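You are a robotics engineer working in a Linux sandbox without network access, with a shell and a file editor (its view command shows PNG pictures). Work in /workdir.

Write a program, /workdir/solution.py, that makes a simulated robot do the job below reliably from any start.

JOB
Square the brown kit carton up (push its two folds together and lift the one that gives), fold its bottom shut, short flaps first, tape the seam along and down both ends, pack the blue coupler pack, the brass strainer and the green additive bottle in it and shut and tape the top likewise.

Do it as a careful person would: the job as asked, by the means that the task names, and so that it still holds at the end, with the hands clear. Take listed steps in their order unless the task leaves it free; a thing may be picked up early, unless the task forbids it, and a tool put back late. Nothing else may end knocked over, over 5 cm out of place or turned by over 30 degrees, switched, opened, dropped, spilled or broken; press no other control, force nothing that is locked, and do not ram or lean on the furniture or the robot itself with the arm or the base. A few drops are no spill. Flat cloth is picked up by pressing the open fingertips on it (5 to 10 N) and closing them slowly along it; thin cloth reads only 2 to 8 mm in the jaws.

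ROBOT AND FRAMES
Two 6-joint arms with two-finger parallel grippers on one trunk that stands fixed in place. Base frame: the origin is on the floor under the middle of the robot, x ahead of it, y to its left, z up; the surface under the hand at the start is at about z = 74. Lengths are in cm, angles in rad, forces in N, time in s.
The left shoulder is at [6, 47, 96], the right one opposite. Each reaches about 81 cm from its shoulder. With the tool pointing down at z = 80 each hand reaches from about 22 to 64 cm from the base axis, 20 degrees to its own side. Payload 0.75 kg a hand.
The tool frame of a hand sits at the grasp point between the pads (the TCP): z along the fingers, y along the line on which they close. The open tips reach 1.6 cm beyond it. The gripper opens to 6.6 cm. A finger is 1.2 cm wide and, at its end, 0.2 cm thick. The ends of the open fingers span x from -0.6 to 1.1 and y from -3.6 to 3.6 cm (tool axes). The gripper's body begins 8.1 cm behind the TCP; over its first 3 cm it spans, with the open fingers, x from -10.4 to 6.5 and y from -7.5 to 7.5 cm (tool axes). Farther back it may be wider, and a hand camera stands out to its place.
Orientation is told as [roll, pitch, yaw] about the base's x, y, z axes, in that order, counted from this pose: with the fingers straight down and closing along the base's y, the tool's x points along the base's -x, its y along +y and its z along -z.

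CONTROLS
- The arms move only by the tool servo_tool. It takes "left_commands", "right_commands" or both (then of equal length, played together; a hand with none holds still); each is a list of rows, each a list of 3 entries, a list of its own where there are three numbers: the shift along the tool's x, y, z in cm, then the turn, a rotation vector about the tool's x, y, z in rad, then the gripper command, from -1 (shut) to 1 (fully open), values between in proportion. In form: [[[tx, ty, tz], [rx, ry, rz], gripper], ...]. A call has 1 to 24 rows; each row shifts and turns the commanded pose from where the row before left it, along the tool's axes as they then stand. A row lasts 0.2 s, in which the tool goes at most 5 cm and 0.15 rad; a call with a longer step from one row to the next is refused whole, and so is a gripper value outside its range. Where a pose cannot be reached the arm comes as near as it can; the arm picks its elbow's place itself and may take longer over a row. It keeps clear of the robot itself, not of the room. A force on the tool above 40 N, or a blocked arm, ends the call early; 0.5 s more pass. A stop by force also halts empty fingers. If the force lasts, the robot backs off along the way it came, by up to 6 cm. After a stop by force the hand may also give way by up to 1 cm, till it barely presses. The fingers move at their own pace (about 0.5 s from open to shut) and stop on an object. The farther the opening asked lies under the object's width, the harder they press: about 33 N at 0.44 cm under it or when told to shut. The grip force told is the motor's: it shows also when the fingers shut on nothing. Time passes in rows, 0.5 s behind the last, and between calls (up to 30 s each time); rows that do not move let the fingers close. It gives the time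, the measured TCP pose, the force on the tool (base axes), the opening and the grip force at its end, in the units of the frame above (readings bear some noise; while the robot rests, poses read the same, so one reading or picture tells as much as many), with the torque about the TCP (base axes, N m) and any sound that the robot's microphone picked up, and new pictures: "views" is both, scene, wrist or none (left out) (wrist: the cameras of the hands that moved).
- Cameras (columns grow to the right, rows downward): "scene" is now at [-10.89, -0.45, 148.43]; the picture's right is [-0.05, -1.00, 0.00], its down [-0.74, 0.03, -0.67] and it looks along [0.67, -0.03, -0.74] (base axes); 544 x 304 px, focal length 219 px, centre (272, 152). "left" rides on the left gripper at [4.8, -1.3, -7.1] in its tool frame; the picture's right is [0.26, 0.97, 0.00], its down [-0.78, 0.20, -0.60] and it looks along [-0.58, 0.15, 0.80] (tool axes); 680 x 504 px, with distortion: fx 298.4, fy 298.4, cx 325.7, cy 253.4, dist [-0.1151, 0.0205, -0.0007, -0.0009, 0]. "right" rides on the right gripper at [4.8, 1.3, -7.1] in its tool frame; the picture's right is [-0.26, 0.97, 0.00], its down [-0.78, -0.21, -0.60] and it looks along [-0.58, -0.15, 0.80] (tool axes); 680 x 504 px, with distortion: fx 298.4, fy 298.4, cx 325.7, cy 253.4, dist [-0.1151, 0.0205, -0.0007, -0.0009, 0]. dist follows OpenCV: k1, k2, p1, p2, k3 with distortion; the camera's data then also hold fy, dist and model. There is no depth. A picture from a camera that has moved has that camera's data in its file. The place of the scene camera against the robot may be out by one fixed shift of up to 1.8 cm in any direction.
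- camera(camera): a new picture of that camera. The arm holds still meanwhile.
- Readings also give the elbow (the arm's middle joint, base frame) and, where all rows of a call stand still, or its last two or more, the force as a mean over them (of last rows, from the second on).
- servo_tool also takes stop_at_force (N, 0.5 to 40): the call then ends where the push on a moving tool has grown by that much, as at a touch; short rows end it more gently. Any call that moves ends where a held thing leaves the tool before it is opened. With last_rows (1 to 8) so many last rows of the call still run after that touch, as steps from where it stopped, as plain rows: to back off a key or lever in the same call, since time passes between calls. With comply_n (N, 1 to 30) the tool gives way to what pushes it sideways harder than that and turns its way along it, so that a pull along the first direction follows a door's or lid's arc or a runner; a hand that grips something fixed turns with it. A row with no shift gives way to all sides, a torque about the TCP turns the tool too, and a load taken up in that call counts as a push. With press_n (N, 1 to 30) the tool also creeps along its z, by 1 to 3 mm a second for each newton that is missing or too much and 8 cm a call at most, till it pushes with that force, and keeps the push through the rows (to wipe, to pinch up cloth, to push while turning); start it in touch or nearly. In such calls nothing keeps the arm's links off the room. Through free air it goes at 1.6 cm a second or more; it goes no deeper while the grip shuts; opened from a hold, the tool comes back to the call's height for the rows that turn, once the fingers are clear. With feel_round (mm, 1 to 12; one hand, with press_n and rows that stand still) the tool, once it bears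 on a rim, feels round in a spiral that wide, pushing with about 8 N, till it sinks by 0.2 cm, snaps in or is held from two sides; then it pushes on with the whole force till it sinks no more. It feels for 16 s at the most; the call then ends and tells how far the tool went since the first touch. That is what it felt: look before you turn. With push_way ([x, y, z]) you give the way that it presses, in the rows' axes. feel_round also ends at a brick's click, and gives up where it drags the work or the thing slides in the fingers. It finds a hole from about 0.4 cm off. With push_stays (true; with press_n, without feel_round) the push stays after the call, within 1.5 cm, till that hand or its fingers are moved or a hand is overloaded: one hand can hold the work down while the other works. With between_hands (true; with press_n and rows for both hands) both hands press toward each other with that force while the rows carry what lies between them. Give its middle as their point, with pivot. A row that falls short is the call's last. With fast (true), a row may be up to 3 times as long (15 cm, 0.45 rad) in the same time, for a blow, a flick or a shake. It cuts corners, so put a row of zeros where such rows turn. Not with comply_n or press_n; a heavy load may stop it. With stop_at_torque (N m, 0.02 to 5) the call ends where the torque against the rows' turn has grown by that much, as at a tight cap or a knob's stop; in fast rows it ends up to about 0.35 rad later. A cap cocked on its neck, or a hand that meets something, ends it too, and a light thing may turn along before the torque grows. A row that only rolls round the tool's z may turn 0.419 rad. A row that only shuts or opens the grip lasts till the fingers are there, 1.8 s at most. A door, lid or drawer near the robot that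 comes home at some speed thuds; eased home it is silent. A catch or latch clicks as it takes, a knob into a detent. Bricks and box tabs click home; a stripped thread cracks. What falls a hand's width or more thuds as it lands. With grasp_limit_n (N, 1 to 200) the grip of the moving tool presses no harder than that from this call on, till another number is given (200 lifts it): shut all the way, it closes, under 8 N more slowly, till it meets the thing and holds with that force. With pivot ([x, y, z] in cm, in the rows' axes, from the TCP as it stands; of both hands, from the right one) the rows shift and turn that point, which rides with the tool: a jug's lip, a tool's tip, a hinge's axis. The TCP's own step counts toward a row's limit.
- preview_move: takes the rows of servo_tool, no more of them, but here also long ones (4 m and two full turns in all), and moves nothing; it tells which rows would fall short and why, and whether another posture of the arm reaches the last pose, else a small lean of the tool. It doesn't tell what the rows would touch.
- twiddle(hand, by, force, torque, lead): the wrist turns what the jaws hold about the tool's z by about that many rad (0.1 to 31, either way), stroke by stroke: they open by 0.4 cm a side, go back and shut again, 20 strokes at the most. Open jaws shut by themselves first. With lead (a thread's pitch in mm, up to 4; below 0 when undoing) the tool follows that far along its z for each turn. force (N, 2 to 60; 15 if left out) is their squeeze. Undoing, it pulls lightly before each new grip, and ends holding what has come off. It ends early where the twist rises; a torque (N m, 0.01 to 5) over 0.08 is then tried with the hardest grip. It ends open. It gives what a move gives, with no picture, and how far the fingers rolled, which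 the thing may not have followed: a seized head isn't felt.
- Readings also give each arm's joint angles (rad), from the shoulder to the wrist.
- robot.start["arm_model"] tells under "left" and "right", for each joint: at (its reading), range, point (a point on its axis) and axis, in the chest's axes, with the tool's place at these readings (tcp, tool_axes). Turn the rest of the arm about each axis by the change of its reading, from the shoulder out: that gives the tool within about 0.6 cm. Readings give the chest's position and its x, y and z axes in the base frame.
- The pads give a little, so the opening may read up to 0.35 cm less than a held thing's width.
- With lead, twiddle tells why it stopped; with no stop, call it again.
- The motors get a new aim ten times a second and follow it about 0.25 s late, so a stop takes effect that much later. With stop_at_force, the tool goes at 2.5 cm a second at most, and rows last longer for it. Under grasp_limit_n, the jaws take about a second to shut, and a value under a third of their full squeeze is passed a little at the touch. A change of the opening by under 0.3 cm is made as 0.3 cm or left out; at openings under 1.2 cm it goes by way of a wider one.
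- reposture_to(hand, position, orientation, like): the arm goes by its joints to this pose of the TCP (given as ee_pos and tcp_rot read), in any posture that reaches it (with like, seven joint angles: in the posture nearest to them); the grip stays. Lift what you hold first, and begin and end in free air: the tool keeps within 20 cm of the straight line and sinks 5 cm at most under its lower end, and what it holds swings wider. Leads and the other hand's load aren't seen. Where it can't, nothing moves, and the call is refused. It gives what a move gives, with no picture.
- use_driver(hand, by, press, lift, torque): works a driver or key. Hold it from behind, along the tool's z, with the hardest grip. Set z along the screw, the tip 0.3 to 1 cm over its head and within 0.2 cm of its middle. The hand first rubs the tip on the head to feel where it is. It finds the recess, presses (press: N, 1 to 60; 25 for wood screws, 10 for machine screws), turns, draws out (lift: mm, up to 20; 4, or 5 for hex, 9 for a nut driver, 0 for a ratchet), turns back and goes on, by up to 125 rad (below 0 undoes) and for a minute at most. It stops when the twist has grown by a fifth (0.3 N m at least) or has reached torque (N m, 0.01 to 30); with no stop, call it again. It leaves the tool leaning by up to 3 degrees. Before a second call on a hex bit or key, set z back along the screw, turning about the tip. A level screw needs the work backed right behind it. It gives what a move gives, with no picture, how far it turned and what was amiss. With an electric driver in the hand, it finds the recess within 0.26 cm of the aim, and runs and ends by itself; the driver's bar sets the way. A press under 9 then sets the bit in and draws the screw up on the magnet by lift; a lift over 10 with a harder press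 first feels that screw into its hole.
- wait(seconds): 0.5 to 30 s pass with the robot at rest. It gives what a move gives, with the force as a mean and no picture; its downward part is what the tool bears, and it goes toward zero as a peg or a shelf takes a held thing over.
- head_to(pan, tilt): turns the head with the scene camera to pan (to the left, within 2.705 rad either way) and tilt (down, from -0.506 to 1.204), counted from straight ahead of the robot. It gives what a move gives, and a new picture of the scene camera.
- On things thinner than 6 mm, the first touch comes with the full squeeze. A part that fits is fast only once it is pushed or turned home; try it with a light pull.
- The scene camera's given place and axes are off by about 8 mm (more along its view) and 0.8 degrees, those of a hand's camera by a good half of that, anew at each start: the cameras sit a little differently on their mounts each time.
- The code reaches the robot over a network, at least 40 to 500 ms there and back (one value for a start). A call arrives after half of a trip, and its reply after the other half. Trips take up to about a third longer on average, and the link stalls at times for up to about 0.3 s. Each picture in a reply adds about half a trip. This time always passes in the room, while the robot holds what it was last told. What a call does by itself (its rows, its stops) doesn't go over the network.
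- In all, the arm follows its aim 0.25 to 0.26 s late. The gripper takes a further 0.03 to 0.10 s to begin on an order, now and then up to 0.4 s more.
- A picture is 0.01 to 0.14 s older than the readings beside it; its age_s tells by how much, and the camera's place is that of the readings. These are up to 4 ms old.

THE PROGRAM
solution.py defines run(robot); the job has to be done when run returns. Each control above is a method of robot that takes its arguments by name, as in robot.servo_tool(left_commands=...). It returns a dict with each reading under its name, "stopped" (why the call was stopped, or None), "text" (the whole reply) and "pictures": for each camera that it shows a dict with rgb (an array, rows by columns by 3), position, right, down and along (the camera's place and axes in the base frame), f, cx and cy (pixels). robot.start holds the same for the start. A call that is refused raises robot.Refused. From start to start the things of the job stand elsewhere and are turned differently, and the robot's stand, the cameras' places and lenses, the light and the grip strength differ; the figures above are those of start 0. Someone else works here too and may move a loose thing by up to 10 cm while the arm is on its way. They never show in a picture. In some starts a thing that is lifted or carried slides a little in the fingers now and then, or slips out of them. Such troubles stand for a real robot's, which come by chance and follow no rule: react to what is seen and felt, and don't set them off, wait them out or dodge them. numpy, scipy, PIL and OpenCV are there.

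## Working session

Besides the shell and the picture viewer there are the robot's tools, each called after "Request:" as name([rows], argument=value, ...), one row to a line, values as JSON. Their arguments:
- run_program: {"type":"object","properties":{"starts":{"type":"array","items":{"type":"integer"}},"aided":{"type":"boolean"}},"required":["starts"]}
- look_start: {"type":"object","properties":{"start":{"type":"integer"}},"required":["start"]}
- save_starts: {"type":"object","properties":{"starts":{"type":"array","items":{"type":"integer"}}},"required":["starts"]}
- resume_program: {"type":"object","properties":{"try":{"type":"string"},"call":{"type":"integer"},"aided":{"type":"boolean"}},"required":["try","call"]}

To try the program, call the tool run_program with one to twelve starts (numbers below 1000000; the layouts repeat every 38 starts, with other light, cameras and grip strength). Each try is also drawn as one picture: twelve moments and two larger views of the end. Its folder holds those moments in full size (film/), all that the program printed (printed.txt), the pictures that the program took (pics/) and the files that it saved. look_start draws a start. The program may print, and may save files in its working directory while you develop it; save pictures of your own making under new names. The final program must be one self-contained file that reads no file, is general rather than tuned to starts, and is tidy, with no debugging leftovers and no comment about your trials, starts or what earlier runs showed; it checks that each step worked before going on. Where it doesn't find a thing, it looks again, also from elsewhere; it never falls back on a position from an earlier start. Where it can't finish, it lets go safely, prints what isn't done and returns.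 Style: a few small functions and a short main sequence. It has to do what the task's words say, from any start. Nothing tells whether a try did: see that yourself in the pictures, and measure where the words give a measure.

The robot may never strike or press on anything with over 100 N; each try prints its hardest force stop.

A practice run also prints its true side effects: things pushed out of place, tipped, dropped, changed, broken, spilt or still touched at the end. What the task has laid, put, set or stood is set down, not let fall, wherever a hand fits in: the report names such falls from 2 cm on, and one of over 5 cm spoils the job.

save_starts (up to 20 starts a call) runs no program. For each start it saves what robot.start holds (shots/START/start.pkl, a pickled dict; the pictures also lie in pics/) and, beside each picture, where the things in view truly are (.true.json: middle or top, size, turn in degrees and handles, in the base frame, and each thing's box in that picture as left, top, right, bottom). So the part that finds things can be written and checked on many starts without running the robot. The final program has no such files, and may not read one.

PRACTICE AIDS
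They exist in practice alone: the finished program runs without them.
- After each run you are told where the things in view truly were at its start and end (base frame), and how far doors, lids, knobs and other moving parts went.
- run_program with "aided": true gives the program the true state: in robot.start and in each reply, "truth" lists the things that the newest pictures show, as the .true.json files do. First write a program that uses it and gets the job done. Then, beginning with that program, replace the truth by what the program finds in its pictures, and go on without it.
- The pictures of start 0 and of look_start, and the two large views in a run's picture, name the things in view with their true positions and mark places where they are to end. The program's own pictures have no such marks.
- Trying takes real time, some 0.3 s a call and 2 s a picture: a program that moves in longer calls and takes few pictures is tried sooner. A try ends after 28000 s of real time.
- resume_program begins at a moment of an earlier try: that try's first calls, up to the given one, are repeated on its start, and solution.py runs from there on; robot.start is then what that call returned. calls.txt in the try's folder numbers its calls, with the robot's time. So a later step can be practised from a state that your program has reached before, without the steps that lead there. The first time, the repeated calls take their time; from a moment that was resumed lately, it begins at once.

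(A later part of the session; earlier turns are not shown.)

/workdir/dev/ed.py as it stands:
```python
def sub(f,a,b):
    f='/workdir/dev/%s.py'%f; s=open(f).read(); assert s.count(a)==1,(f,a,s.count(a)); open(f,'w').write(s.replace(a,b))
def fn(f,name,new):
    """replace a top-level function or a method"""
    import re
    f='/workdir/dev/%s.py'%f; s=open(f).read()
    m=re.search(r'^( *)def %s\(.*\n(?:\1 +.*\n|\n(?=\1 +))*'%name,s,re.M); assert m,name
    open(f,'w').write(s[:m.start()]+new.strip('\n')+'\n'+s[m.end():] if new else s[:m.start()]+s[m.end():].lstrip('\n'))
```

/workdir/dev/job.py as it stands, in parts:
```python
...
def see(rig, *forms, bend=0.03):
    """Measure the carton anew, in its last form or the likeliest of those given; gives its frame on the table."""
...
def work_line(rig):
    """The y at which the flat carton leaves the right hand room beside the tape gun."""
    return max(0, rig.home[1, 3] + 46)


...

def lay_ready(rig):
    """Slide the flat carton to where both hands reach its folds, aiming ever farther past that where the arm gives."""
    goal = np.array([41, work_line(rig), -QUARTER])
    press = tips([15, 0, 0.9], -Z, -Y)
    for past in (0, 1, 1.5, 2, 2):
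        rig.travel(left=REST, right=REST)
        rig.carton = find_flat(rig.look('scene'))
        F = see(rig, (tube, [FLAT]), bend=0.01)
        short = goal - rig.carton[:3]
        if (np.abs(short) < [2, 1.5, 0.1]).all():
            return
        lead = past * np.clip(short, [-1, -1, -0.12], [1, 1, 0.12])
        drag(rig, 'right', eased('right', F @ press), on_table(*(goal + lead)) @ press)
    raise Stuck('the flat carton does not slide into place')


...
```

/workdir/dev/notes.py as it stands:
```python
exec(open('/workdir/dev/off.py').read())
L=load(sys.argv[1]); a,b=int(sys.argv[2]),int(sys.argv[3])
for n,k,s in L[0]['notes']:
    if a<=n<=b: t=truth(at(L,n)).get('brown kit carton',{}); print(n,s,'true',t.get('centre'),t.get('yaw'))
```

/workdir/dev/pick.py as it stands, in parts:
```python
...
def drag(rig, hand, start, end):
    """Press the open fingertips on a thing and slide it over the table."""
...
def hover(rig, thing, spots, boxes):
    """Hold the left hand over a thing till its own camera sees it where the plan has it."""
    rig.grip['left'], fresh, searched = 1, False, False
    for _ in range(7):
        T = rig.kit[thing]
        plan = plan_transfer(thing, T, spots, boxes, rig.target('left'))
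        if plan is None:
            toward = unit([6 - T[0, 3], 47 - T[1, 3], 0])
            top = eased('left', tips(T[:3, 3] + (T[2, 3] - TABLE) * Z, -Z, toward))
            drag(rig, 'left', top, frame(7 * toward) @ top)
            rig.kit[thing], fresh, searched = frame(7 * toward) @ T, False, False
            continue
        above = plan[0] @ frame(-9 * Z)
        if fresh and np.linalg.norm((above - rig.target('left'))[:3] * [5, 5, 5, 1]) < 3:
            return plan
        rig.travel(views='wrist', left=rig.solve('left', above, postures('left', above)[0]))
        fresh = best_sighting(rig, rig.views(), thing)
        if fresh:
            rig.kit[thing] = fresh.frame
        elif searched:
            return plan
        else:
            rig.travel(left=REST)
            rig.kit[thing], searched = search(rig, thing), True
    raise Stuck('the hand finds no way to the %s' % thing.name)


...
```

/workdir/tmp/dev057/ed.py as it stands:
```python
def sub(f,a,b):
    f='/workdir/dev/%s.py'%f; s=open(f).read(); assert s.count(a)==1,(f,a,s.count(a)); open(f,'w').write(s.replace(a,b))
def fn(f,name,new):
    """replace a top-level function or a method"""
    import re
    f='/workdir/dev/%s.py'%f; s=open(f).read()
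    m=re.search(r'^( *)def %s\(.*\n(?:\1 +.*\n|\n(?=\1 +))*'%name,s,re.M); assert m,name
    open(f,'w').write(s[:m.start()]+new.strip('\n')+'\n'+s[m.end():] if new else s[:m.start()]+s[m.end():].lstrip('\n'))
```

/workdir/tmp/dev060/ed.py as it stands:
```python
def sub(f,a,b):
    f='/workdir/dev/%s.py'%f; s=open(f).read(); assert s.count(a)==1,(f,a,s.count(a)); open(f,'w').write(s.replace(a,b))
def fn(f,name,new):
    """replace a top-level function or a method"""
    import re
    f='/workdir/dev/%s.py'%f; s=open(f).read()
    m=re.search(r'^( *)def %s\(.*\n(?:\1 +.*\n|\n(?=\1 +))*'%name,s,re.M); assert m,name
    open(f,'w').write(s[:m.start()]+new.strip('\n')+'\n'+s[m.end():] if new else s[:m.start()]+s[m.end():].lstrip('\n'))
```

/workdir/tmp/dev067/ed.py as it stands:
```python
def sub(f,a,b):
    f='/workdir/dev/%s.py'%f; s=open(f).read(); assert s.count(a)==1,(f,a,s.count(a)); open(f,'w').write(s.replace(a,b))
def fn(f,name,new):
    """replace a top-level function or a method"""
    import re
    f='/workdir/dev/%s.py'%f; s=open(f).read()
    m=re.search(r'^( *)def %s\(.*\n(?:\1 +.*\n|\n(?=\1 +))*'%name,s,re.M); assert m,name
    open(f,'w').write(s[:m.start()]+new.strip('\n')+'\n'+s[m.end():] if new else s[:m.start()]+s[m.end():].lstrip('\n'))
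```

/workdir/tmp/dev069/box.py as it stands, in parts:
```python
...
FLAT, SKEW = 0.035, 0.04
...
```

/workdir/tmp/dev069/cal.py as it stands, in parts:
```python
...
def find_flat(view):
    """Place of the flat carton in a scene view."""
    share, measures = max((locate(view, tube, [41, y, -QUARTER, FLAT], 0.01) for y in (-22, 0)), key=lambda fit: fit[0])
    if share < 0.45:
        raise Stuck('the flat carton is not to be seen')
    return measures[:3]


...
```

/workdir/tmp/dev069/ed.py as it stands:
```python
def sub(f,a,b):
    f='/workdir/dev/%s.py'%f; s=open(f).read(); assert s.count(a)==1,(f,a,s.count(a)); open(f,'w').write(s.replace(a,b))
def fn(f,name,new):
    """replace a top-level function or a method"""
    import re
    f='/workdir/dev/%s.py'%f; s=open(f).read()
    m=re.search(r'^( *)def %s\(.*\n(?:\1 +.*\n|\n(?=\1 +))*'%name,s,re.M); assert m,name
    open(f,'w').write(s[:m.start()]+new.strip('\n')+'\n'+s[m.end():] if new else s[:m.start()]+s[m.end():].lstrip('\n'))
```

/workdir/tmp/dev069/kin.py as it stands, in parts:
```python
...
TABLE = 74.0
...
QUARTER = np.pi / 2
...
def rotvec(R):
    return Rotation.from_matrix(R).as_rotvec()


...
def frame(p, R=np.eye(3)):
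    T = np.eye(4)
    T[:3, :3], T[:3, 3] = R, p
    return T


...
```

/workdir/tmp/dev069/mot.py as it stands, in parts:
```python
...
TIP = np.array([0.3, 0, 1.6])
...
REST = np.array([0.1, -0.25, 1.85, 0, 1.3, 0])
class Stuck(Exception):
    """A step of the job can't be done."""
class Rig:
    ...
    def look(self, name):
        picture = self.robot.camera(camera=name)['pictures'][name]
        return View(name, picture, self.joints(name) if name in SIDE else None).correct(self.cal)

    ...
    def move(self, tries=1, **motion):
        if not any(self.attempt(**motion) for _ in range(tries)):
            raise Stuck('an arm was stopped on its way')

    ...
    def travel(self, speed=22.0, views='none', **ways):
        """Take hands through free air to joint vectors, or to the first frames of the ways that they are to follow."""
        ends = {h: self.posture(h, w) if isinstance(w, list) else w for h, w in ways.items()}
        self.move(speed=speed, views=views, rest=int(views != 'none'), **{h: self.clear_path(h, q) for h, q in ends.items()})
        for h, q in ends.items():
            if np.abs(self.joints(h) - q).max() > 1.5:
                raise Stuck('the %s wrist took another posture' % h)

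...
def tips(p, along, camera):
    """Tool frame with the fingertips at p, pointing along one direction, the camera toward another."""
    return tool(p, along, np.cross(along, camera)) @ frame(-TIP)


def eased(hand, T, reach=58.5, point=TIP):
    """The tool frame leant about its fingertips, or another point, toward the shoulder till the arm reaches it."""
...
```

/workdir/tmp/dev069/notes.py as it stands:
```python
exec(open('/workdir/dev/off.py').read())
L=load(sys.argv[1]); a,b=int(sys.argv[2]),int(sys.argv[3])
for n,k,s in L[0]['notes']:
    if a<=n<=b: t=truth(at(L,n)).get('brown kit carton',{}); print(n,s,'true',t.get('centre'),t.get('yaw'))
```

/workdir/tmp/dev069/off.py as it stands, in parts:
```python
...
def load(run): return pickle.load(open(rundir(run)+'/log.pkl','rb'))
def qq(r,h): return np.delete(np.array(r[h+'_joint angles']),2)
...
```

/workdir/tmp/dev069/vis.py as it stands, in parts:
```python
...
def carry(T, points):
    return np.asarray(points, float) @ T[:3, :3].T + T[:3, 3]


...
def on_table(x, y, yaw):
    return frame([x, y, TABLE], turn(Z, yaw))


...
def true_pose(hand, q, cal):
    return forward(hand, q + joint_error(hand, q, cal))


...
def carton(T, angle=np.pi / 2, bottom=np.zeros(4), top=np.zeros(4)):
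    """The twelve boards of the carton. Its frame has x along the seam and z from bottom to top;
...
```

Request:
run_program(starts=[39,54,52,58,59,61], aided=true)

```text
start 39: the program ran to its end; ended at 784 s after 391 calls; force stops 0; side effects: none; picture: runs/072_start39/film.png
truly, at the start (base frame, cm): brown kit carton middle [46.5, -10.3, 74.2], turned -77.0 degrees; blue coupler pack middle [36.0, 28.2, 75.7], turned -98.0 degrees; brown kit carton inside top [41.7, -11.5, 81.8], turned -77.0 degrees; brass strainer middle [37.2, 15.6, 75.2], turned -108.0 degrees; green additive bottle middle [52.7, 14.4, 77.9], turned 85.0 degrees; brown kit carton left bottom flap middle [36.9, -9.0, 74.8], turned to 0.0 degrees (shut 90.0, open 0.0); brown kit carton front bottom flap middle [37.4, -12.5, 74.2], turned to 0.0 degrees (shut 90.0, open 0.0); brown kit carton left wall middle [45.7, -6.9, 74.8], turned to 2.0 degrees (shut 90.0, open 0.0); brown kit carton back bottom flap middle [40.8, -27.1, 75.1], turned to 0.0 degrees (shut 90.0, open 0.0); brown kit carton back wall middle [50.0, -24.9, 75.1], turned to 178.0 degrees (shut 90.0, open 0.0); brown kit carton left top flap middle [54.4, -4.8, 74.8], turned to 0.0 degrees (shut 90.0, open 0.0); brown kit carton front top flap middle [55.6, -8.2, 74.2], turned to 0.0 degrees (shut 90.0, open 0.0); brown kit carton back top flap middle [59.1, -22.7, 75.1], turned to 0.0 degrees (shut 90.0, open 0.0); leaflet middle [74.4, -14.7, 87.3], turned -88.0 degrees; red tape gun middle [41.4, -48.8, 76.9], turned 5.0 degrees
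truly, at the end (base frame, cm): brown kit carton middle [34.4, -12.2, 79.7], turned 153.0 degrees; blue coupler pack middle [41.2, -8.0, 76.4], turned -114.0 degrees; brown kit carton inside top [37.9, -5.3, 74.8], turned 153.0 degrees; brass strainer middle [32.3, -6.7, 75.8], turned 151.0 degrees; green additive bottle middle [37.5, -2.6, 78.3], turned -113.0 degrees; red tape gun middle [43.4, -49.3, 76.9], turned 6.0 degrees; brown kit carton front top flap middle [36.2, -8.8, 85.3], turned to 90.4 degrees (shut 90.0, open 0.0); brown kit carton left top flap middle [44.1, -8.7, 84.5], turned to 96.5 degrees (shut 90.0, open 0.0); brown kit carton left wall middle [47.6, -10.3, 79.7], turned to 87.4 degrees (shut 90.0, open 0.0)
truly, parts that move: brown kit carton left bottom flap turns from 90 (shut) to 0 (open) degrees: 0 at the start, 0 to 172 on the way, 89.7 at the end; brown kit carton front bottom flap turns from 90 (shut) to 0 (open) degrees: 0 at the start, 0 to 90.5 on the way, 90 at the end; brown kit carton left wall turns from 90 (shut) to 0 (open) degrees: 2 at the start, 2 to 135 on the way, 87.4 at the end; brown kit carton back bottom flap turns from 90 (shut) to 0 (open) degrees: 0 at the start, 0 to 90.5 on the way, 90 at the end; brown kit carton back wall turns from 90 (shut) to 0 (open) degrees: 178 at the start, 45 to 178 on the way, 92.6 at the end; brown kit carton left top flap turns from 90 (shut) to 0 (open) degrees: 0 at the start, 0 to 162.8 on the way, 96.5 at the end; brown kit carton front top flap turns from 90 (shut) to 0 (open) degrees: 0 at the start, -93.3 to 90.5 on the way, 90.4 at the end; brown kit carton back top flap turns from 90 (shut) to 0 (open) degrees: 0 at the start, -97.6 to 90.6 on the way, 90.6 at the end
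[1@11] [2@64] [3@100] [4@117]   STOP 126 row 4 (right hand): the held thing left the tool
  STOP 129 row 1 (right hand): the held thing left the tool
  STOP 130 ght hand): the held thing left the tool
[5@210] [6@228] [7@237] [8@308]   STOP 317 row 2 (left hand): the held thing left the tool
[end@391]
[-0.26  0.   -4.06] [0. 0. 0. 0. 0. 0. 0. 0. 0. 0. 0. 0. 0. 0. 0.] [0. 0. 0.] [-0.17  0.   -3.51] [0. 0. 0. 0. 0. 0. 0. 0. 0. 0. 0. 0. 0. 0. 0.] [0. 0. 0.]

start 54: the program ran to its end; ended at 869 s after 399 calls; force stops 0; side effects: none; picture: runs/072_start54/film.png
truly, at the start (base frame, cm): brown kit carton middle [50.2, -11.0, 74.2], turned -88.0 degrees; blue coupler pack middle [35.2, 5.9, 75.7], turned -16.0 degrees; brown kit carton inside top [45.3, -11.1, 81.8], turned -88.0 degrees; brass strainer middle [51.6, 32.6, 75.2], turned -65.0 degrees; green additive bottle middle [57.0, 24.4, 77.9], turned -177.0 degrees; brown kit carton left bottom flap middle [41.1, -7.8, 74.8], turned to 0.0 degrees (shut 90.0, open 0.0); brown kit carton front bottom flap middle [40.8, -11.3, 74.2], turned to 0.0 degrees (shut 90.0, open 0.0); brown kit carton back bottom flap middle [41.4, -26.3, 75.1], turned to 0.0 degrees (shut 90.0, open 0.0); brown kit carton left wall middle [50.1, -7.5, 74.8], turned to 2.0 degrees (shut 90.0, open 0.0); brown kit carton back wall middle [50.7, -25.9, 75.1], turned to 178.0 degrees (shut 90.0, open 0.0)
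truly, at the end (base frame, cm): brown kit carton middle [34.3, -12.1, 79.7], turned 154.0 degrees; blue coupler pack middle [41.2, -8.9, 76.4], turned -116.0 degrees; brown kit carton inside top [37.7, -5.3, 74.8], turned 154.0 degrees; brass strainer middle [32.6, -7.1, 75.8], turned -24.0 degrees; green additive bottle middle [37.6, -2.1, 78.2], turned -113.0 degrees; red tape gun middle [47.5, -44.5, 76.9], turned 7.0 degrees; brown kit carton front top flap middle [36.0, -8.7, 85.3], turned to 90.2 degrees (shut 90.0, open 0.0); brown kit carton left top flap middle [44.0, -8.5, 84.6], turned to 94.6 degrees (shut 90.0, open 0.0); brown kit carton left wall middle [47.4, -10.1, 79.7], turned to 87.5 degrees (shut 90.0, open 0.0)
truly, parts that move: brown kit carton left bottom flap turns from 90 (shut) to 0 (open) degrees: 0 at the start, 0 to 154.6 on the way, 89.7 at the end; brown kit carton front bottom flap turns from 90 (shut) to 0 (open) degrees: 0 at the start, -0.8 to 90.5 on the way, 90 at the end; brown kit carton back bottom flap turns from 90 (shut) to 0 (open) degrees: 0 at the start, -1.5 to 90.5 on the way, 90 at the end; brown kit carton left wall turns from 90 (shut) to 0 (open) degrees: 2 at the start, 2 to 135 on the way, 87.5 at the end; brown kit carton back wall turns from 90 (shut) to 0 (open) degrees: 178 at the start, 45 to 178 on the way, 92.5 at the end; brown kit carton back top flap turns from 90 (shut) to 0 (open) degrees: 0 at the start, -88.2 to 90.3 on the way, 90.3 at the end; brown kit carton right bottom flap turns from 90 (shut) to 0 (open) degrees: -0 at the start, -0 to 163.9 on the way, 89.7 at the end; brown kit carton front top flap turns from 90 (shut) to 0 (open) degrees: 0 at the start, -99.4 to 90.4 on the way, 90.2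 at the end
[1@11] [2@65] [3@104] [4@121]   STOP 130 row 2 (right hand): the held thing left the tool
  STOP 131 ft hand): the held thing left the tool
[5@205] [6@223] [7@232] Trouble: the blue coupler pack has been moved.
  at 240 ['pack:1302']
[8@308]   STOP 317 row 2 (left hand): the held thing left the tool
  STOP 321 row 1 (right hand): the held thing left the tool
  STOP 322 ght hand): the held thing left the tool
  STOP 327 row 1 (right hand): the held thing left the tool
  STOP 328 ght hand): the held thing left the tool
[end@399]
[-0.13  0.   -3.39] [-0.25 -0.25 -0.25 -0.25  0.    0.    0.    0.    0.    0.    0.    0.   -0.25 -0.25 -0.25] [0.25 0.25 0.  ] [-0.1   0.   -3.12] [ 0.    0.    0.    0.    0.    0.    0.    0.    0.    0.    0.    0.   -0.25 -0.25 -0.25] [0.75 0.75 0.5 ]

start 52: the program ran to its end; ended at 1160 s after 555 calls; force stops 0; side effects: none; picture: runs/072_start52/film.png
truly, at the start (base frame, cm): brown kit carton middle [38.9, 4.8, 74.2], turned -61.0 degrees; blue coupler pack middle [48.3, 31.1, 75.7], turned -74.0 degrees; brown kit carton inside top [34.5, 2.4, 81.8], turned -61.0 degrees; brass strainer middle [39.1, 26.5, 75.2], turned 99.0 degrees; green additive bottle middle [53.8, 15.2, 77.9], turned 168.0 degrees; brown kit carton front bottom flap middle [30.6, 0.3, 74.2], turned to 0.0 degrees (shut 90.0, open 0.0); brown kit carton left bottom flap middle [29.3, 3.6, 74.8], turned to 0.0 degrees (shut 90.0, open 0.0); brown kit carton back bottom flap middle [37.8, -12.9, 75.1], turned to 0.0 degrees (shut 90.0, open 0.0); brown kit carton left wall middle [37.2, 7.9, 74.8], turned to 2.0 degrees (shut 90.0, open 0.0); brown kit carton back wall middle [46.1, -8.4, 75.1], turned to 178.0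 degrees (shut 90.0, open 0.0); brown kit carton front top flap middle [47.1, 9.3, 74.2], turned to 0.0 degrees (shut 90.0, open 0.0); brown kit carton left top flap middle [45.1, 12.2, 74.8], turned to 0.0 degrees (shut 90.0, open 0.0); brown kit carton back top flap middle [54.3, -3.9, 75.1], turned to 0.0 degrees (shut 90.0, open 0.0)
truly, at the end (base frame, cm): brown kit carton middle [34.7, -12.8, 79.7], turned 153.0 degrees; blue coupler pack middle [41.1, -8.8, 76.4], turned -117.0 degrees; brown kit carton inside top [38.2, -5.9, 74.8], turned 153.0 degrees; brass strainer middle [32.3, -6.5, 75.8], turned 152.0 degrees; green additive bottle middle [37.7, -2.4, 78.3], turned -109.0 degrees; red tape gun middle [41.0, -48.9, 76.9], turned 4.0 degrees; brown kit carton front top flap middle [36.5, -9.4, 85.3], turned to 90.5 degrees (shut 90.0, open 0.0); brown kit carton left top flap middle [44.5, -9.3, 84.3], turned to 98.6 degrees (shut 90.0, open 0.0); brown kit carton left wall middle [47.9, -10.9, 79.7], turned to 87.6 degrees (shut 90.0, open 0.0)
truly, parts that move: brown kit carton front bottom flap turns from 90 (shut) to 0 (open) degrees: 0 at the start, 0 to 90.5 on the way, 90 at the end; brown kit carton left bottom flap turns from 90 (shut) to 0 (open) degrees: 0 at the start, 0 to 166 on the way, 89.7 at the end; brown kit carton back bottom flap turns from 90 (shut) to 0 (open) degrees: 0 at the start, 0 to 90.6 on the way, 90 at the end; brown kit carton left wall turns from 90 (shut) to 0 (open) degrees: 2 at the start, 2 to 135 on the way, 87.6 at the end; brown kit carton back wall turns from 90 (shut) to 0 (open) degrees: 178 at the start, 45 to 178 on the way, 92.4 at the end; brown kit carton front top flap turns from 90 (shut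) to 0 (open) degrees: 0 at the start, -99.4 to 90.6 on the way, 90.5 at the end; brown kit carton left top flap turns from 90 (shut) to 0 (open) degrees: 0 at the start, 0 to 163.1 on the way, 98.6 at the end; brown kit carton back top flap turns from 90 (shut) to 0 (open) degrees: 0 at the start, -96.6 to 90.5 on the way, 90.4 at the end
[1@11] [2@69] Trouble: the flat carton does not slide into place.
  at 114 ['square_up:1121']
Trouble: the flat carton does not slide into place.
  at 167 ['square_up:1121']
Trouble: the flat carton does not slide into place.
  at 220 ['square_up:1121']
[3@272] [4@289]   STOP 298 row 2 (left hand): the held thing left the tool
  STOP 301 row 1 (left hand): the held thing left the tool
[5@376] [6@394] [7@403] [8@472]   STOP 481 row 4 (left hand): the held thing left the tool
[end@555]
[ 0.08  0.   -2.13] [ 0.    0.    0.    0.    0.    0.    0.    0.    0.   -0.25 -0.25 -0.25  0.25  0.25  0.25] [0.25 0.25 0.25] [ 0.11  0.   -0.46] [ 0.    0.    0.    0.    0.    0.    0.    0.    0.    0.    0.   -0.25  0.25  0.    0.  ] [0.5 0.5 0.5]

start 58: the program ran to its end; ended at 788 s after 382 calls; force stops 0; side effects: none; picture: runs/072_start58/film.png
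truly, at the start (base frame, cm): brown kit carton middle [43.4, -15.8, 74.2], turned -105.0 degrees; blue coupler pack middle [28.0, 8.9, 75.7], turned 168.0 degrees; brown kit carton inside top [38.6, -14.5, 81.8], turned -105.0 degrees; brass strainer middle [50.9, 17.8, 75.2], turned 53.0 degrees; green additive bottle middle [42.9, 10.2, 77.9], turned -120.0 degrees; brown kit carton left bottom flap middle [35.6, -10.1, 74.8], turned to 0.0 degrees (shut 90.0, open 0.0); brown kit carton front bottom flap middle [34.3, -13.4, 74.2], turned to 0.0 degrees (shut 90.0, open 0.0); brown kit carton left wall middle [44.3, -12.4, 74.8], turned to 2.0 degrees (shut 90.0, open 0.0); brown kit carton back bottom flap middle [30.4, -27.8, 75.1], turned to 0.0 degrees (shut 90.0, open 0.0); brown kit carton back wall middle [39.4, -30.3, 75.1], turned to 178.0 degrees (shut 90.0, open 0.0); brown kit carton left top flap middle [53.0, -14.8, 74.8], turned to 0.0 degrees (shut 90.0, open 0.0); brown kit carton front top flap middle [52.4, -18.3, 74.2], turned to 0.0 degrees (shut 90.0, open 0.0); brown kit carton back top flap middle [48.5, -32.8, 75.1], turned to 0.0 degrees (shut 90.0, open 0.0)
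truly, at the end (base frame, cm): brown kit carton middle [34.7, -12.6, 79.7], turned 152.0 degrees; blue coupler pack middle [41.4, -8.9, 76.4], turned 66.0 degrees; brown kit carton inside top [38.3, -5.9, 74.8], turned 152.0 degrees; brass strainer middle [33.0, -6.1, 75.8], turned -22.0 degrees; green additive bottle middle [38.5, -1.7, 78.3], turned -116.0 degrees; red tape gun middle [42.3, -58.9, 76.9], turned 6.0 degrees; brown kit carton front top flap middle [36.5, -9.3, 85.3], turned to 90.4 degrees (shut 90.0, open 0.0); brown kit carton left top flap middle [44.5, -9.4, 84.3], turned to 98.7 degrees (shut 90.0, open 0.0); brown kit carton left wall middle [47.9, -11.0, 79.7], turned to 87.4 degrees (shut 90.0, open 0.0); leaflet middle [72.1, -26.5, 87.3], turned -79.0 degrees
truly, parts that move: brown kit carton left bottom flap turns from 90 (shut) to 0 (open) degrees: 0 at the start, -0.1 to 167.1 on the way, 89.7 at the end; brown kit carton front bottom flap turns from 90 (shut) to 0 (open) degrees: 0 at the start, 0 to 90.6 on the way, 90 at the end; brown kit carton left wall turns from 90 (shut) to 0 (open) degrees: 2 at the start, 2 to 135 on the way, 87.4 at the end; brown kit carton back bottom flap turns from 90 (shut) to 0 (open) degrees: 0 at the start, 0 to 90.5 on the way, 90 at the end; brown kit carton back wall turns from 90 (shut) to 0 (open) degrees: 178 at the start, 45 to 178 on the way, 92.6 at the end; brown kit carton left top flap turns from 90 (shut) to 0 (open) degrees: 0 at the start, -0.1 to 165.2 on the way, 98.7 at the end; brown kit carton front top flap turns from 90 (shut) to 0 (open) degrees: 0 at the start, -100.5 to 90.5 on the way, 90.4 at the end; brown kit carton back top flap turns from 90 (shut) to 0 (open) degrees: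 0 at the start, -97.6 to 90.5 on the way, 90.5 at the end
[1@11] [2@65] [3@101] [4@118]   STOP 127 row 1 (right hand): the held thing left the tool
  STOP 128 ght hand): the held thing left the tool
[5@201] [6@219] [7@228] [8@299]   STOP 308 row 2 (left hand): the held thing left the tool
  STOP 309 ft hand): the held thing left the tool
[end@382]
[ 0.02  0.   -1.38] [0. 0. 0. 0. 0. 0. 0. 0. 0. 0. 0. 0. 0. 0. 0.] [-0.25 -0.25 -0.25] [-0.07  0.   -2.76] [0. 0. 0. 0. 0. 0. 0. 0. 0. 0. 0. 0. 0. 0. 0.] [0. 0. 0.]

start 59: the program ran to its end; ended at 750 s after 369 calls; force stops 0; side effects: none; picture: runs/072_start59/film.png
truly, at the start (base frame, cm): brown kit carton middle [42.6, -8.0, 74.2], turned -64.0 degrees; blue coupler pack middle [39.4, 13.5, 75.7], turned 79.0 degrees; brown kit carton inside top [38.1, -10.1, 81.8], turned -64.0 degrees; brass strainer middle [42.5, 29.2, 75.2], turned 144.0 degrees; green additive bottle middle [47.3, 16.2, 77.9], turned 73.0 degrees; brown kit carton left top flap middle [49.2, -0.9, 74.8], turned to 0.0 degrees (shut 90.0, open 0.0); brown kit carton left bottom flap middle [33.0, -8.7, 74.8], turned to 0.0 degrees (shut 90.0, open 0.0); brown kit carton left wall middle [41.1, -4.8, 74.8], turned to 2.0 degrees (shut 90.0, open 0.0); brown kit carton front bottom flap middle [34.1, -12.0, 74.2], turned to 0.0 degrees (shut 90.0, open 0.0); brown kit carton front top flap middle [51.1, -3.9, 74.2], turned to 0.0 degrees (shut 90.0, open 0.0); brown kit carton back bottom flap middle [40.6, -25.5, 75.1], turned to 0.0 degrees (shut 90.0, open 0.0); brown kit carton back wall middle [49.1, -21.5, 75.1], turned to 178.0 degrees (shut 90.0, open 0.0)
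truly, at the end (base frame, cm): brown kit carton middle [34.3, -12.6, 79.7], turned 153.0 degrees; blue coupler pack middle [41.1, -8.7, 76.4], turned 64.0 degrees; brown kit carton inside top [37.9, -5.8, 74.8], turned 153.0 degrees; brass strainer middle [32.5, -6.6, 75.8], turned 152.0 degrees; green additive bottle middle [37.5, -2.7, 78.3], turned 63.0 degrees; red tape gun middle [41.8, -49.3, 76.9], turned 6.0 degrees; brown kit carton front top flap middle [36.1, -9.2, 85.3], turned to 90.3 degrees (shut 90.0, open 0.0); brown kit carton left top flap middle [44.1, -9.1, 84.6], turned to 94.1 degrees (shut 90.0, open 0.0); brown kit carton left wall middle [47.5, -10.7, 79.7], turned to 87.4 degrees (shut 90.0, open 0.0)
truly, parts that move: brown kit carton left top flap turns from 90 (shut) to 0 (open) degrees: 0 at the start, 0 to 162.9 on the way, 94.1 at the end; brown kit carton left bottom flap turns from 90 (shut) to 0 (open) degrees: 0 at the start, 0 to 164.7 on the way, 89.7 at the end; brown kit carton left wall turns from 90 (shut) to 0 (open) degrees: 2 at the start, 2 to 135 on the way, 87.4 at the end; brown kit carton front bottom flap turns from 90 (shut) to 0 (open) degrees: 0 at the start, 0 to 90.5 on the way, 90 at the end; brown kit carton front top flap turns from 90 (shut) to 0 (open) degrees: 0 at the start, -102 to 90.4 on the way, 90.3 at the end; brown kit carton back bottom flap turns from 90 (shut) to 0 (open) degrees: 0 at the start, 0 to 90.5 on the way, 90 at the end; brown kit carton back wall turns from 90 (shut) to 0 (open) degrees: 178 at the start, 45 to 178 on the way, 92.6 at the end; brown kit carton back top flap turns from 90 (shut) to 0 (open) degrees: 0 at the start, -98.5 to 90.5 on the way, 90.4 at the end
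[1@11] [2@58] [3@92] [4@109]   STOP 118 row 2 (right hand): the held thing left the tool
[5@192] [6@210] [7@219] [8@285]   STOP 294 row 4 (left hand): the held thing left the tool
[end@369]
[-0.06  0.   -2.92] [ 0.    0.    0.    0.    0.    0.    0.    0.    0.    0.   -0.25  0.    0.    0.    0.  ] [-0.5 -0.5 -0.5] [-0.06  0.   -2.92] [ 0.    0.    0.    0.    0.    0.    0.    0.    0.    0.    0.   -0.25  0.    0.    0.  ] [-0.25 -0.25 -0.25]

start 61: the program ran to its end; ended at 881 s after 382 calls; force stops 0; side effects: none; picture: runs/072_start61/film.png
truly, at the start (base frame, cm): brown kit carton middle [42.4, -7.4, 74.2], turned -67.0 degrees; blue coupler pack middle [51.9, 20.9, 75.7], turned -119.0 degrees; brown kit carton inside top [37.8, -9.3, 81.8], turned -67.0 degrees; brass strainer middle [65.2, 27.1, 75.2], turned 13.0 degrees; green additive bottle middle [30.1, 18.5, 77.9], turned 120.0 degrees; brown kit carton front bottom flap middle [33.7, -11.0, 74.2], turned to 0.0 degrees (shut 90.0, open 0.0); brown kit carton back bottom flap middle [39.5, -24.9, 75.1], turned to 0.0 degrees (shut 90.0, open 0.0); brown kit carton left bottom flap middle [32.8, -7.7, 74.8], turned to 0.0 degrees (shut 90.0, open 0.0); brown kit carton back wall middle [48.2, -21.3, 75.1], turned to 178.0 degrees (shut 90.0, open 0.0); brown kit carton left wall middle [41.1, -4.2, 74.8], turned to 2.0 degrees (shut 90.0, open 0.0); brown kit carton front top flap middle [51.1, -3.9, 74.2], turned to 0.0 degrees (shut 90.0, open 0.0); brown kit carton left top flap middle [49.4, -0.8, 74.8], turned to 0.0 degrees (shut 90.0, open 0.0); brown kit carton back top flap middle [56.8, -17.7, 75.1], turned to 0.0 degrees (shut 90.0, open 0.0);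 red tape gun middle [46.4, -43.8, 76.9], turned 5.0 degrees; leaflet middle [77.9, -5.1, 87.3], turned -94.0 degrees
truly, at the end (base frame, cm): brown kit carton middle [34.3, -12.8, 79.7], turned 154.0 degrees; blue coupler pack middle [42.0, -8.0, 76.4], turned -115.0 degrees; brown kit carton inside top [37.6, -5.9, 74.8], turned 154.0 degrees; brass strainer middle [33.3, -6.9, 75.8], turned -32.0 degrees; green additive bottle middle [37.7, -2.3, 78.2], turned -114.0 degrees; red tape gun middle [47.0, -43.7, 76.9], turned 6.0 degrees; brown kit carton front top flap middle [35.9, -9.4, 85.3], turned to 90.4 degrees (shut 90.0, open 0.0); brown kit carton left top flap middle [43.9, -9.1, 84.4], turned to 97.9 degrees (shut 90.0, open 0.0); brown kit carton left wall middle [47.4, -10.6, 79.7], turned to 87.4 degrees (shut 90.0, open 0.0)
truly, parts that move: brown kit carton front bottom flap turns from 90 (shut) to 0 (open) degrees: 0 at the start, 0 to 90.5 on the way, 90 at the end; brown kit carton back bottom flap turns from 90 (shut) to 0 (open) degrees: 0 at the start, 0 to 90.5 on the way, 90 at the end; brown kit carton left bottom flap turns from 90 (shut) to 0 (open) degrees: 0 at the start, 0 to 168.4 on the way, 89.7 at the end; brown kit carton back wall turns from 90 (shut) to 0 (open) degrees: 178 at the start, 45 to 178 on the way, 92.6 at the end; brown kit carton left wall turns from 90 (shut) to 0 (open) degrees: 2 at the start, 2 to 135 on the way, 87.4 at the end; brown kit carton front top flap turns from 90 (shut) to 0 (open) degrees: 0 at the start, -98.2 to 90.5 on the way, 90.4 at the end; brown kit carton left top flap turns from 90 (shut) to 0 (open) degrees: 0 at the start, 0 to 169.5 on the way, 97.9 at the end; brown kit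 carton back top flap turns from 90 (shut) to 0 (open) degrees: 0 at the start, -95.3 to 90.4 on the way, 90.4 at the end
[1@11] [2@60] [3@95] [4@112]   STOP 121 row 2 (left hand): the held thing left the tool
[5@195] [6@213] [7@222] [8@293]   STOP 302 row 1 (right hand): the held thing left the tool
  STOP 308 row 1 (right hand): the held thing left the tool
  STOP 311 row 1 (right hand): the held thing left the tool
[end@382]
[-0.13  0.   -3.31] [0.25 0.25 0.   0.   0.   0.   0.   0.   0.   0.   0.   0.   0.   0.   0.  ] [-0.25 -0.5  -0.5 ] [-0.1   0.   -3.04] [0. 0. 0. 0. 0. 0. 0. 0. 0. 0. 0. 0. 0. 0. 0.] [0. 0. 0.]
```

```bash
cd /workdir && rm -rf tmp/dev072 && cp -r dev tmp/dev072 && python3 dev/notes.py 72.52 69 260 | cut -c1-150 | head -40; python3 tmp/r7.py 'runs/072*' | cut -c1-220
```

```text
71 tube 0.23 [45.96 -8.16] [-64.   2.] true [38.9, 4.8, 74.2] -61.0
71 tube 0.94 [38.51  5.16] [-62.   2.] true [38.9, 4.8, 74.2] -61.0
72 tube 0.92 [38.51  5.16] [-62.   2.] true [38.9, 4.8, 74.2] -61.0
80 tube 0.30 [40.29 -8.52] [-75.   2.] true [38.2, -0.5, 74.2] -73.0
80 tube 0.89 [37.81 -0.1 ] [-74.   2.] true [38.2, -0.5, 74.2] -73.0
81 tube 0.87 [37.81 -0.1 ] [-74.   2.] true [38.2, -0.5, 74.2] -73.0
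89 tube 0.34 [40.14 -8.38] [-75.   2.] true [38.2, -0.5, 74.2] -74.0
89 tube 0.87 [37.79 -0.07] [-75.   2.] true [38.2, -0.5, 74.2] -74.0
90 tube 0.88 [37.8  -0.07] [-75.   2.] true [38.2, -0.5, 74.2] -74.0
98 tube 0.36 [40.  -8.5] [-76.   2.] true [38.1, -0.5, 74.2] -74.0
98 tube 0.93 [37.64 -0.12] [-75.   2.] true [38.1, -0.5, 74.2] -74.0
99 tube 0.90 [37.64 -0.12] [-75.   2.] true [38.1, -0.5, 74.2] -74.0
107 tube 0.34 [39.63 -8.53] [-76.   2.] true [37.7, -0.6, 74.2] -74.0
107 tube 0.92 [37.3  -0.15] [-75.   2.] true [37.7, -0.6, 74.2] -74.0
108 tube 0.88 [37.29 -0.16] [-75.   2.] true [37.7, -0.6, 74.2] -74.0
122 tube 0.92 [37.53  0.03] [-75.   2.] true [37.9, -0.4, 74.2] -75.0
122 tube 0.85 [37.49  0.06] [-76.   2.] true [37.9, -0.4, 74.2] -75.0
122 tube 0.43 [37.62 -0.28] [-74.  57.] true [37.9, -0.4, 74.2] -75.0
122 tube 0.36 [37.71 -0.44] [-75.  72.] true [37.9, -0.4, 74.2] -75.0
124 tube 0.36 [39.79 -8.51] [-76.   2.] true [37.9, -0.4, 74.2] -75.0
124 tube 0.89 [37.48  0.07] [-76.   2.] true [37.9, -0.4, 74.2] -75.0
125 tube 0.90 [37.47  0.06] [-76.   2.] true [37.9, -0.4, 74.2] -75.0
133 tube 0.35 [39.97 -8.21] [-76.   2.] true [38.2, -0.7, 74.2] -75.0
133 tube 0.90 [37.78 -0.28] [-75.   2.] true [38.2, -0.7, 74.2] -75.0
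134 tube 0.90 [37.76 -0.28] [-75.   2.] true [38.2, -0.7, 74.2] -75.0
142 tube 0.37 [39.93 -8.38] [-76.   2.] true [38.2, -0.7, 74.2] -75.0
142 tube 0.91 [37.76 -0.29] [-76.   2.] true [38.2, -0.7, 74.2] -75.0
143 tube 0.92 [37.75 -0.28] [-76.   2.] true [38.2, -0.7, 74.2] -75.0
151 tube 0.37 [39.97 -8.42] [-77.   2.] true [38.2, -0.6, 74.2] -75.0
151 tube 0.91 [37.8 -0.2] [-76.   2.] true [38.2, -0.6, 74.2] -75.0
152 tube 0.88 [37.8  -0.18] [-76.   2.] true [38.2, -0.6, 74.2] -75.0
160 tube 0.35 [40.14 -8.65] [-80.   2.] true [38.7, -0.1, 74.2] -78.0
160 tube 0.92 [38.29  0.27] [-79.   2.] true [38.7, -0.1, 74.2] -78.0
161 tube 0.95 [38.27  0.28] [-79.   2.] true [38.7, -0.1, 74.2] -78.0
175 tube 0.91 [38.16 -0.12] [-80.   2.] true [38.6, -0.5, 74.2] -79.0
175 tube 0.91 [38.15 -0.11] [-80.   2.] true [38.6, -0.5, 74.2] -79.0
175 tube 0.46 [38.3  -0.49] [-79.  53.] true [38.6, -0.5, 74.2] -79.0
175 tube 0.34 [38.3  -0.52] [-80.  74.] true [38.6, -0.5, 74.2] -79.0
177 tube 0.36 [39.79 -8.57] [-81.   2.] true [38.6, -0.5, 74.2] -79.0
177 tube 0.89 [38.16 -0.11] [-80.   2.] true [38.6, -0.5, 74.2] -79.0

72.39 e cy-0.6 0.3(w-2) 0.2(w-0) 0.6(w-2) | -0.0! -0.1 -0.4 -0.5 -0.9 -0.9 | -1.0(w-1) -1.3!(w-2) -0.6!(w-2) -0.6(w-2) 
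72.39 r cy-0.6 -0.4(w1) -0.1(w-1) -0.1(w-1) | -0.5 -0.5 -0.7 -1.1 -0.9 -0.8 | -0.5(w-0) -0.7(w-1) -0.9(w-1)
72.52 e cy0.1 0.1(w-2) 0.6(w-3) 1.0(w-4) | 0.4! 0.2 0.2 0.3 0.4 0.4 | 0.7(w-3) 0.6(w-3) 
72.52 r cy0.2 0.8(w-4) 1.1(w-5) 1.3(w-5) | 1.5! 1.3 1.4 1.1 1.4 1.3 | 1.5(w-0) 1.4(w-0)
72.54 e cy-0.5 -0.1(w-1) 0.3(w-4) 0.1(w-3) | -0.2 -0.2 -0.2 -0.2 0.0 0.2 | 0.3(w-2) 0.5(w-3) 
72.54 r cy-0.5 -0.5(w2) -0.7(w3) -0.6(w3) | -0.5 -0.3 -0.4 -0.7 -0.1 -0.2 | -0.2(w-3) -0.6(w-3) -0.8(w-4)
72.58 e cy-0.1 0.3(w-6) -0.1(w-0) 0.5(w-4) | 1.1 1.0 0.8 0.9 0.9 0.8 | 0.1(w-2) -0.1(w-2) 
72.58 r cy-0.2 -0.3(w0) 0.1(w-2) 0.1(w-2) 0.1(w-2) | 0.1 -0.3 -0.7 -0.2 -0.5 -0.1 0.0 | -0.1(w-2) -0.4(w-4) -1.0(w-6)
72.59 e cy-0.1 -0.2(w-2) 0.1(w-3) 0.2(w-4) | -0.3 -0.4 -0.4 -0.4 -0.2 -0.1 | -0.3(w-2) -0.6(w-3) 
72.59 r cy-0.0 -0.0(w-2) 0.2(w-3) -0.0(w-0) | -0.4 -0.4 -0.5 -0.4 -0.2 -0.1 | 0.0(w-2) -0.4(w-2)
72.61 e cy0.4 0.0(w-4) -0.0(w-1) 0.2(w-3) | -0.3 -0.2 -0.4 -0.3 -0.1 -0.1 | -0.0(w-2) -0.2(w-2) 
72.61 r cy0.4 -0.3(w2) -0.3(w2) 0.0(w1) | -0.1 -0.4 -0.5 -0.2 -0.1 -0.1 | 0.0(w-1) 0.1(w-2) -0.3(w-2)
```

```bash
cd /workdir && python3 dev/tails.py 72.39 72.54 72.52 72.58 72.59 72.61
```

```text
(no output)
```

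View /workdir/tmp/a.png

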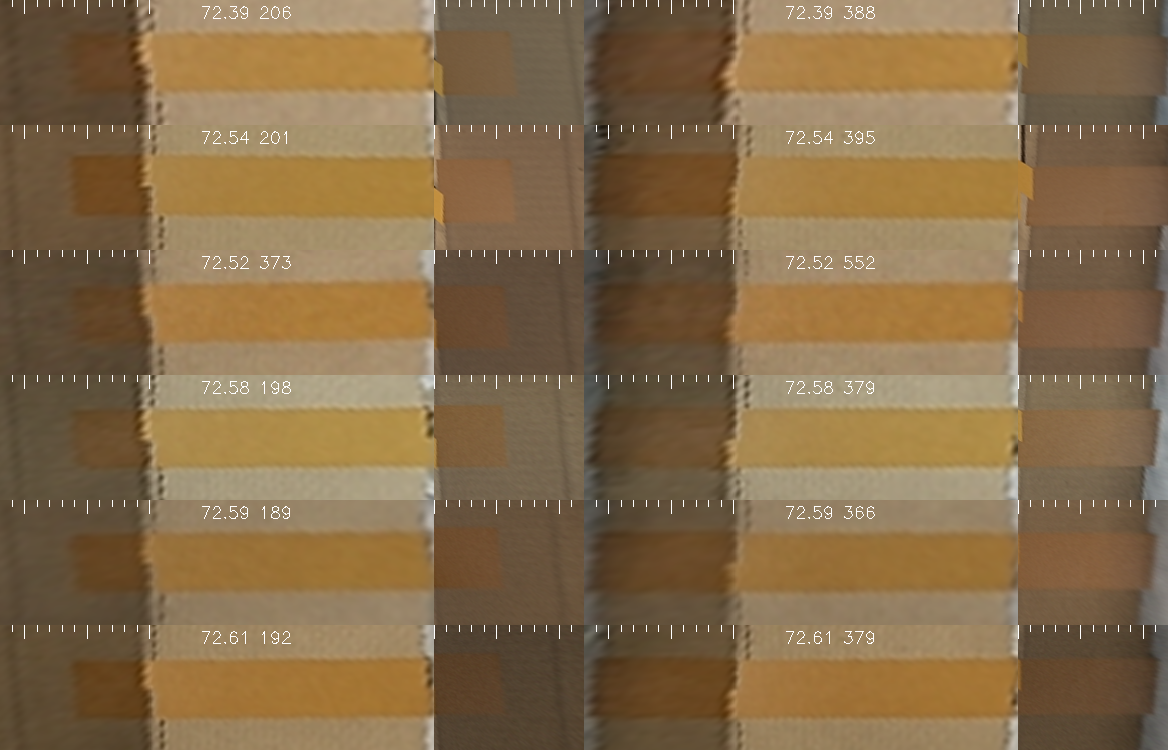

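```bash
cd /workdir && cat > tmp/d1.py <<'E'
exec(open('/workdir/dev/off.py').read())
L=load(sys.argv[1]); cal=[e['rig']['cal'] for e in L if e.get('rig')][-1]
for e in L[1:]:
    if int(sys.argv[2])<=e['n']<=int(sys.argv[3]) and e['name']=='servo_tool':
        h='right'; P=true_pose(h,qq(e['r'],h),cal[h]); G=true_pose(h,e['rig']['goal'][h],cal[h])
        print(e['n'],'tips',carry(P,TIP+3.4*Y).round(1),carry(P,TIP-3.4*Y).round(1),'lag',carry(P-G,TIP).round(2),'rot',np.degrees(rotvec(P[:3,:3]@G[:3,:3].T)).round(0),'lean %.0f'%np.degrees(np.arccos(-P[2,2])),'F',e['r'][h+'_wrist_force'])
E
python3 tmp/d1.py 72.52 72 97; echo; python3 tmp/d1.py 72.59 60 70; echo;  python3 tmp/d1.py 72.61 62 72
```

```text
73 tips [44.  -5.3 83.2] [ 47.2 -11.3  83.2] lag [ 0.03 -0.17  0.29] rot [ 0. -0.  0.] lean 0 F [-3.8, -3.7, -0.7]
74 tips [44.1 -5.1 75.8] [ 47.2 -11.1  75.8] lag [0.11 0.03 0.33] rot [-0. -1. -0.] lean 1 F [0.9, 1.0, 0.8]
75 tips [43.9 -5.1 75.2] [ 47.1 -11.1  75.3] lag [-0.03 -0.03  0.34] rot [-0. -0. -0.] lean 0 F [-1.3, -2.5, 15.4]
76 tips [ 41.  -11.5  75.2] [ 40.9 -18.3  75.1] lag [-0.04  0.14  0.24] rot [ 0. -0. -0.] lean 1 F [4.3, 6.5, 6.1]
77 tips [ 40.9 -11.9  75.6] [ 40.8 -18.7  75.7] lag [-0.14 -0.32 -0.23] rot [-0.  0. -0.] lean 1 F [-0.3, 0.1, -2.9]
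78 tips [ 41.2 -11.7  84.7] [ 41.1 -18.5  84.7] lag [ 0.16 -0.13 -0.17] rot [-0.  0. -0.] lean 0 F [-0.2, -0.2, -2.6]
79 tips [ 38.9 -39.4 105.3] [ 39.4 -46.2 104.9] lag [ 0.   -0.07  0.1 ] rot [ 0. -0.  0.] lean 15 F [3.6, 0.7, 0.5]
82 tips [ 41.1 -11.4  83.2] [ 42.9 -18.   83.2] lag [ 0.16 -0.17  0.31] rot [ 0. -1.  0.] lean 1 F [-4.3, -2.7, 0.3]
83 tips [ 41.  -11.3  75.8] [ 42.8 -17.9  75.8] lag [ 0.04 -0.06  0.27] rot [-0. -0.  0.] lean 0 F [1.0, 0.7, 1.5]
84 tips [ 40.9 -11.4  75.2] [ 42.7 -18.   75.3] lag [-0.02 -0.17  0.36] rot [-0. -0.  0.] lean 0 F [-1.5, -3.2, 21.6]
85 tips [ 40.9 -11.6  75.2] [ 40.  -18.3  75.2] lag [ 0.24 -0.18  0.29] rot [ 0. -0. -0.] lean 0 F [6.2, 2.0, 6.2]
86 tips [ 40.5 -11.6  75.7] [ 39.7 -18.4  75.7] lag [-0.12 -0.19 -0.21] rot [-0.  0. -0.] lean 0 F [-0.1, -0.3, -3.0]
87 tips [ 40.5 -11.4  84.9] [ 39.8 -18.2  84.9] lag [-0.06 -0.01 -0.04] rot [ 0. -0.  0.] lean 0 F [0.1, 1.6, -2.8]
88 tips [ 39.  -39.3 105.2] [ 39.5 -46.1 104.8] lag [0.08 0.   0.04] rot [-0. -0. -0.] lean 15 F [3.4, 0.8, 1.5]
91 tips [ 41.2 -11.3  83.2] [ 43.  -17.8  83.2] lag [0.36 0.   0.32] rot [ 0. -1. -0.] lean 1 F [-3.0, -2.6, -0.1]
92 tips [ 40.9 -11.3  75.6] [ 42.8 -17.9  75.6] lag [ 0.09 -0.08  0.12] rot [-0. -0.  0.] lean 0 F [0.6, 1.0, 1.3]
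93 tips [ 40.9 -11.4  75.2] [ 42.7 -18.   75.3] lag [ 0.06 -0.17  0.36] rot [-0. -0.  0.] lean 0 F [-0.4, -2.7, 17.5]
94 tips [ 40.9 -11.5  75.3] [ 39.6 -18.2  75.2] lag [ 0.44 -0.2   0.36] rot [ 0. -0. -0.] lean 1 F [5.7, 1.9, 6.8]
95 tips [ 40.5 -11.4  75.8] [ 39.2 -18.1  75.8] lag [ 0.03 -0.13 -0.12] rot [-0. -0. -0.] lean 0 F [0.3, 1.4, -2.5]
96 tips [ 40.5 -11.3  84.8] [ 39.3 -18.   84.8] lag [ 0.07  0.02 -0.08] rot [-0.  0.  0.] lean 0 F [-0.1, 0.5, -2.1]
97 tips [ 39.  -39.3 105.2] [ 39.5 -46.1 104.8] lag [ 0.09 -0.03  0.01] rot [-0. -0.  0.] lean 15 F [3.7, -0.1, 0.6]

62 tips [ 47.6 -18.7  83.1] [ 50.4 -24.8  83.2] lag [ 0.05 -0.13  0.24] rot [-0. -1. -0.] lean 1 F [-3.9, -3.0, 0.4]
63 tips [ 47.5 -18.6  75.7] [ 50.4 -24.8  75.7] lag [ 0.01 -0.07  0.22] rot [-0. -0.  0.] lean 0 F [0.4, 1.3, 1.5]
64 tips [ 47.4 -18.7  75.2] [ 50.3 -24.8  75.3] lag [-0.11 -0.14  0.34] rot [-0. -0.  0.] lean 0 F [-2.4, -4.8, 18.5]
65 tips [ 41.6 -12.1  75.3] [ 41.6 -18.9  75.3] lag [ 0.58 -0.46  0.38] rot [ 0. -1. -0.] lean 1 F [6.0, 1.1, 8.1]
66 tips [ 40.9 -12.   75.5] [ 40.9 -18.8  75.6] lag [-0.13 -0.41 -0.38] rot [-1.  0.  0.] lean 1 F [-0.5, -0.7, -1.9]
67 tips [ 41.2 -11.8  84.8] [ 41.2 -18.6  84.8] lag [ 0.16 -0.16 -0.11] rot [ 0. -0. -0.] lean 0 F [0.0, -0.7, -3.1]
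68 tips [ 38.6 -39.9 104.9] [ 39.4 -46.7 104.6] lag [0.02 0.01 0.01] rot [ 0. -0.  0.] lean 14 F [3.3, 0.3, 1.4]

64 tips [ 47.1 -18.3  83.4] [ 49.6 -24.6  83.4] lag [ 0.07 -0.33  0.46] rot [-0. -0. -0.] lean 0 F [-4.7, -2.0, 1.0]
65 tips [ 47.1 -18.1  75.9] [ 49.6 -24.4  76. ] lag [ 0.1  -0.07  0.44] rot [-0. -0.  0.] lean 0 F [0.8, 0.5, 1.4]
66 tips [ 46.9 -18.1  75.2] [ 49.5 -24.4  75.3] lag [-0.07 -0.16  0.34] rot [-0. -0.  0.] lean 0 F [-1.2, -2.5, 14.2]
67 tips [41.7 -9.6 75.2] [ 41.7 -16.4  75.2] lag [ 0.67 -0.47  0.32] rot [-0. -0.  0.] lean 0 F [-2.6, -7.4, 10.5]
68 tips [41.2 -9.2 75.7] [ 41.2 -16.   75.8] lag [ 0.18 -0.05 -0.16] rot [-0.  0.  0.] lean 0 F [-0.4, -0.8, -2.1]
69 tips [41.2 -9.1 84.7] [ 41.2 -15.9  84.8] lag [ 0.18 -0.02 -0.14] rot [-0. -0.  0.] lean 0 F [0.3, -0.9, -2.3]
70 tips [ 39.4 -39.6 104.7] [ 39.8 -46.3 104.4] lag [ 0.19  0.18 -0.2 ] rot [0. 0. 0.] lean 15 F [4.0, -0.1, 1.2]
```

```bash
cd /workdir && cat > tmp/e.py <<'E'
exec(open('/workdir/dev/ed.py').read())
fn('pick','drag','''def drag(rig, starts, shift):
    """Press the open fingertips of one or both hands on a thing and slide it over the table."""
    def over(T, height):
        return {h: eased(h, frame(height * Z) @ T @ start) for h, start in starts.items()}
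    still = np.eye(4)
    rig.grip.update(dict.fromkeys(starts, 1))
    rig.travel(**{h: [over(still, 8)[h], over(still, 0)[h], over(shift, 0)[h]] for h in starts})
    rig.move(speed=10, **over(still, 0.6))
    rig.move(speed=1.5, push=dict.fromkeys(starts, -9 * Z), **over(still, 0))
    rig.move(speed=7, rest=1, **over(shift, 0))
    rig.move(speed=3, push=dict.fromkeys(starts, 0 * Z), **over(shift, 1))
    rig.move(**over(shift, 10))
''')
sub('pick','''            top = eased('left', tips(T[:3, 3] + (T[2, 3] - TABLE) * Z, -Z, toward))
            drag(rig, 'left', top, frame(7 * toward) @ top)
''','''            drag(rig, {'left': tips(T[:3, 3] + (T[2, 3] - TABLE) * Z, -Z, toward)}, frame(7 * toward))
''')
fn('job','lay_ready','''def lay_ready(rig):
    """Slide the flat carton to where both hands reach its folds; near that place the left hand helps to turn it."""
    goal = np.array([41, work_line(rig), -QUARTER])
    for _ in range(5):
        rig.travel(left=REST, right=REST)
        rig.carton = find_flat(rig.look('scene'))
        F = see(rig, (tube, [FLAT]), bend=0.01)
        short = np.abs(goal - rig.carton[:3])
        if (short < [2, 1.5, 0.1]).all():
            return
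        spots = {'left': -6, 'right': 17} if short.max() < 5 else {'right': 15}
        drag(rig, {h: F @ tips([u, 0, 0.9], -Z, -Y) for h, u in spots.items()}, on_table(*goal) @ inv(F))
    raise Stuck('the flat carton does not slide into place')
''')
E
python3 tmp/e.py && grep -n "drag(" dev/{pick,job,tape,cal}.py; ./mk main
```

```text
dev/pick.py:94:def drag(rig, starts, shift):
dev/pick.py:116:            drag(rig, {'left': tips(T[:3, 3] + (T[2, 3] - TABLE) * Z, -Z, toward)}, frame(7 * toward))
dev/job.py:78:        drag(rig, {h: F @ tips([u, 0, 0.9], -Z, -Y) for h, u in spots.items()}, on_table(*goal) @ inv(F))
```

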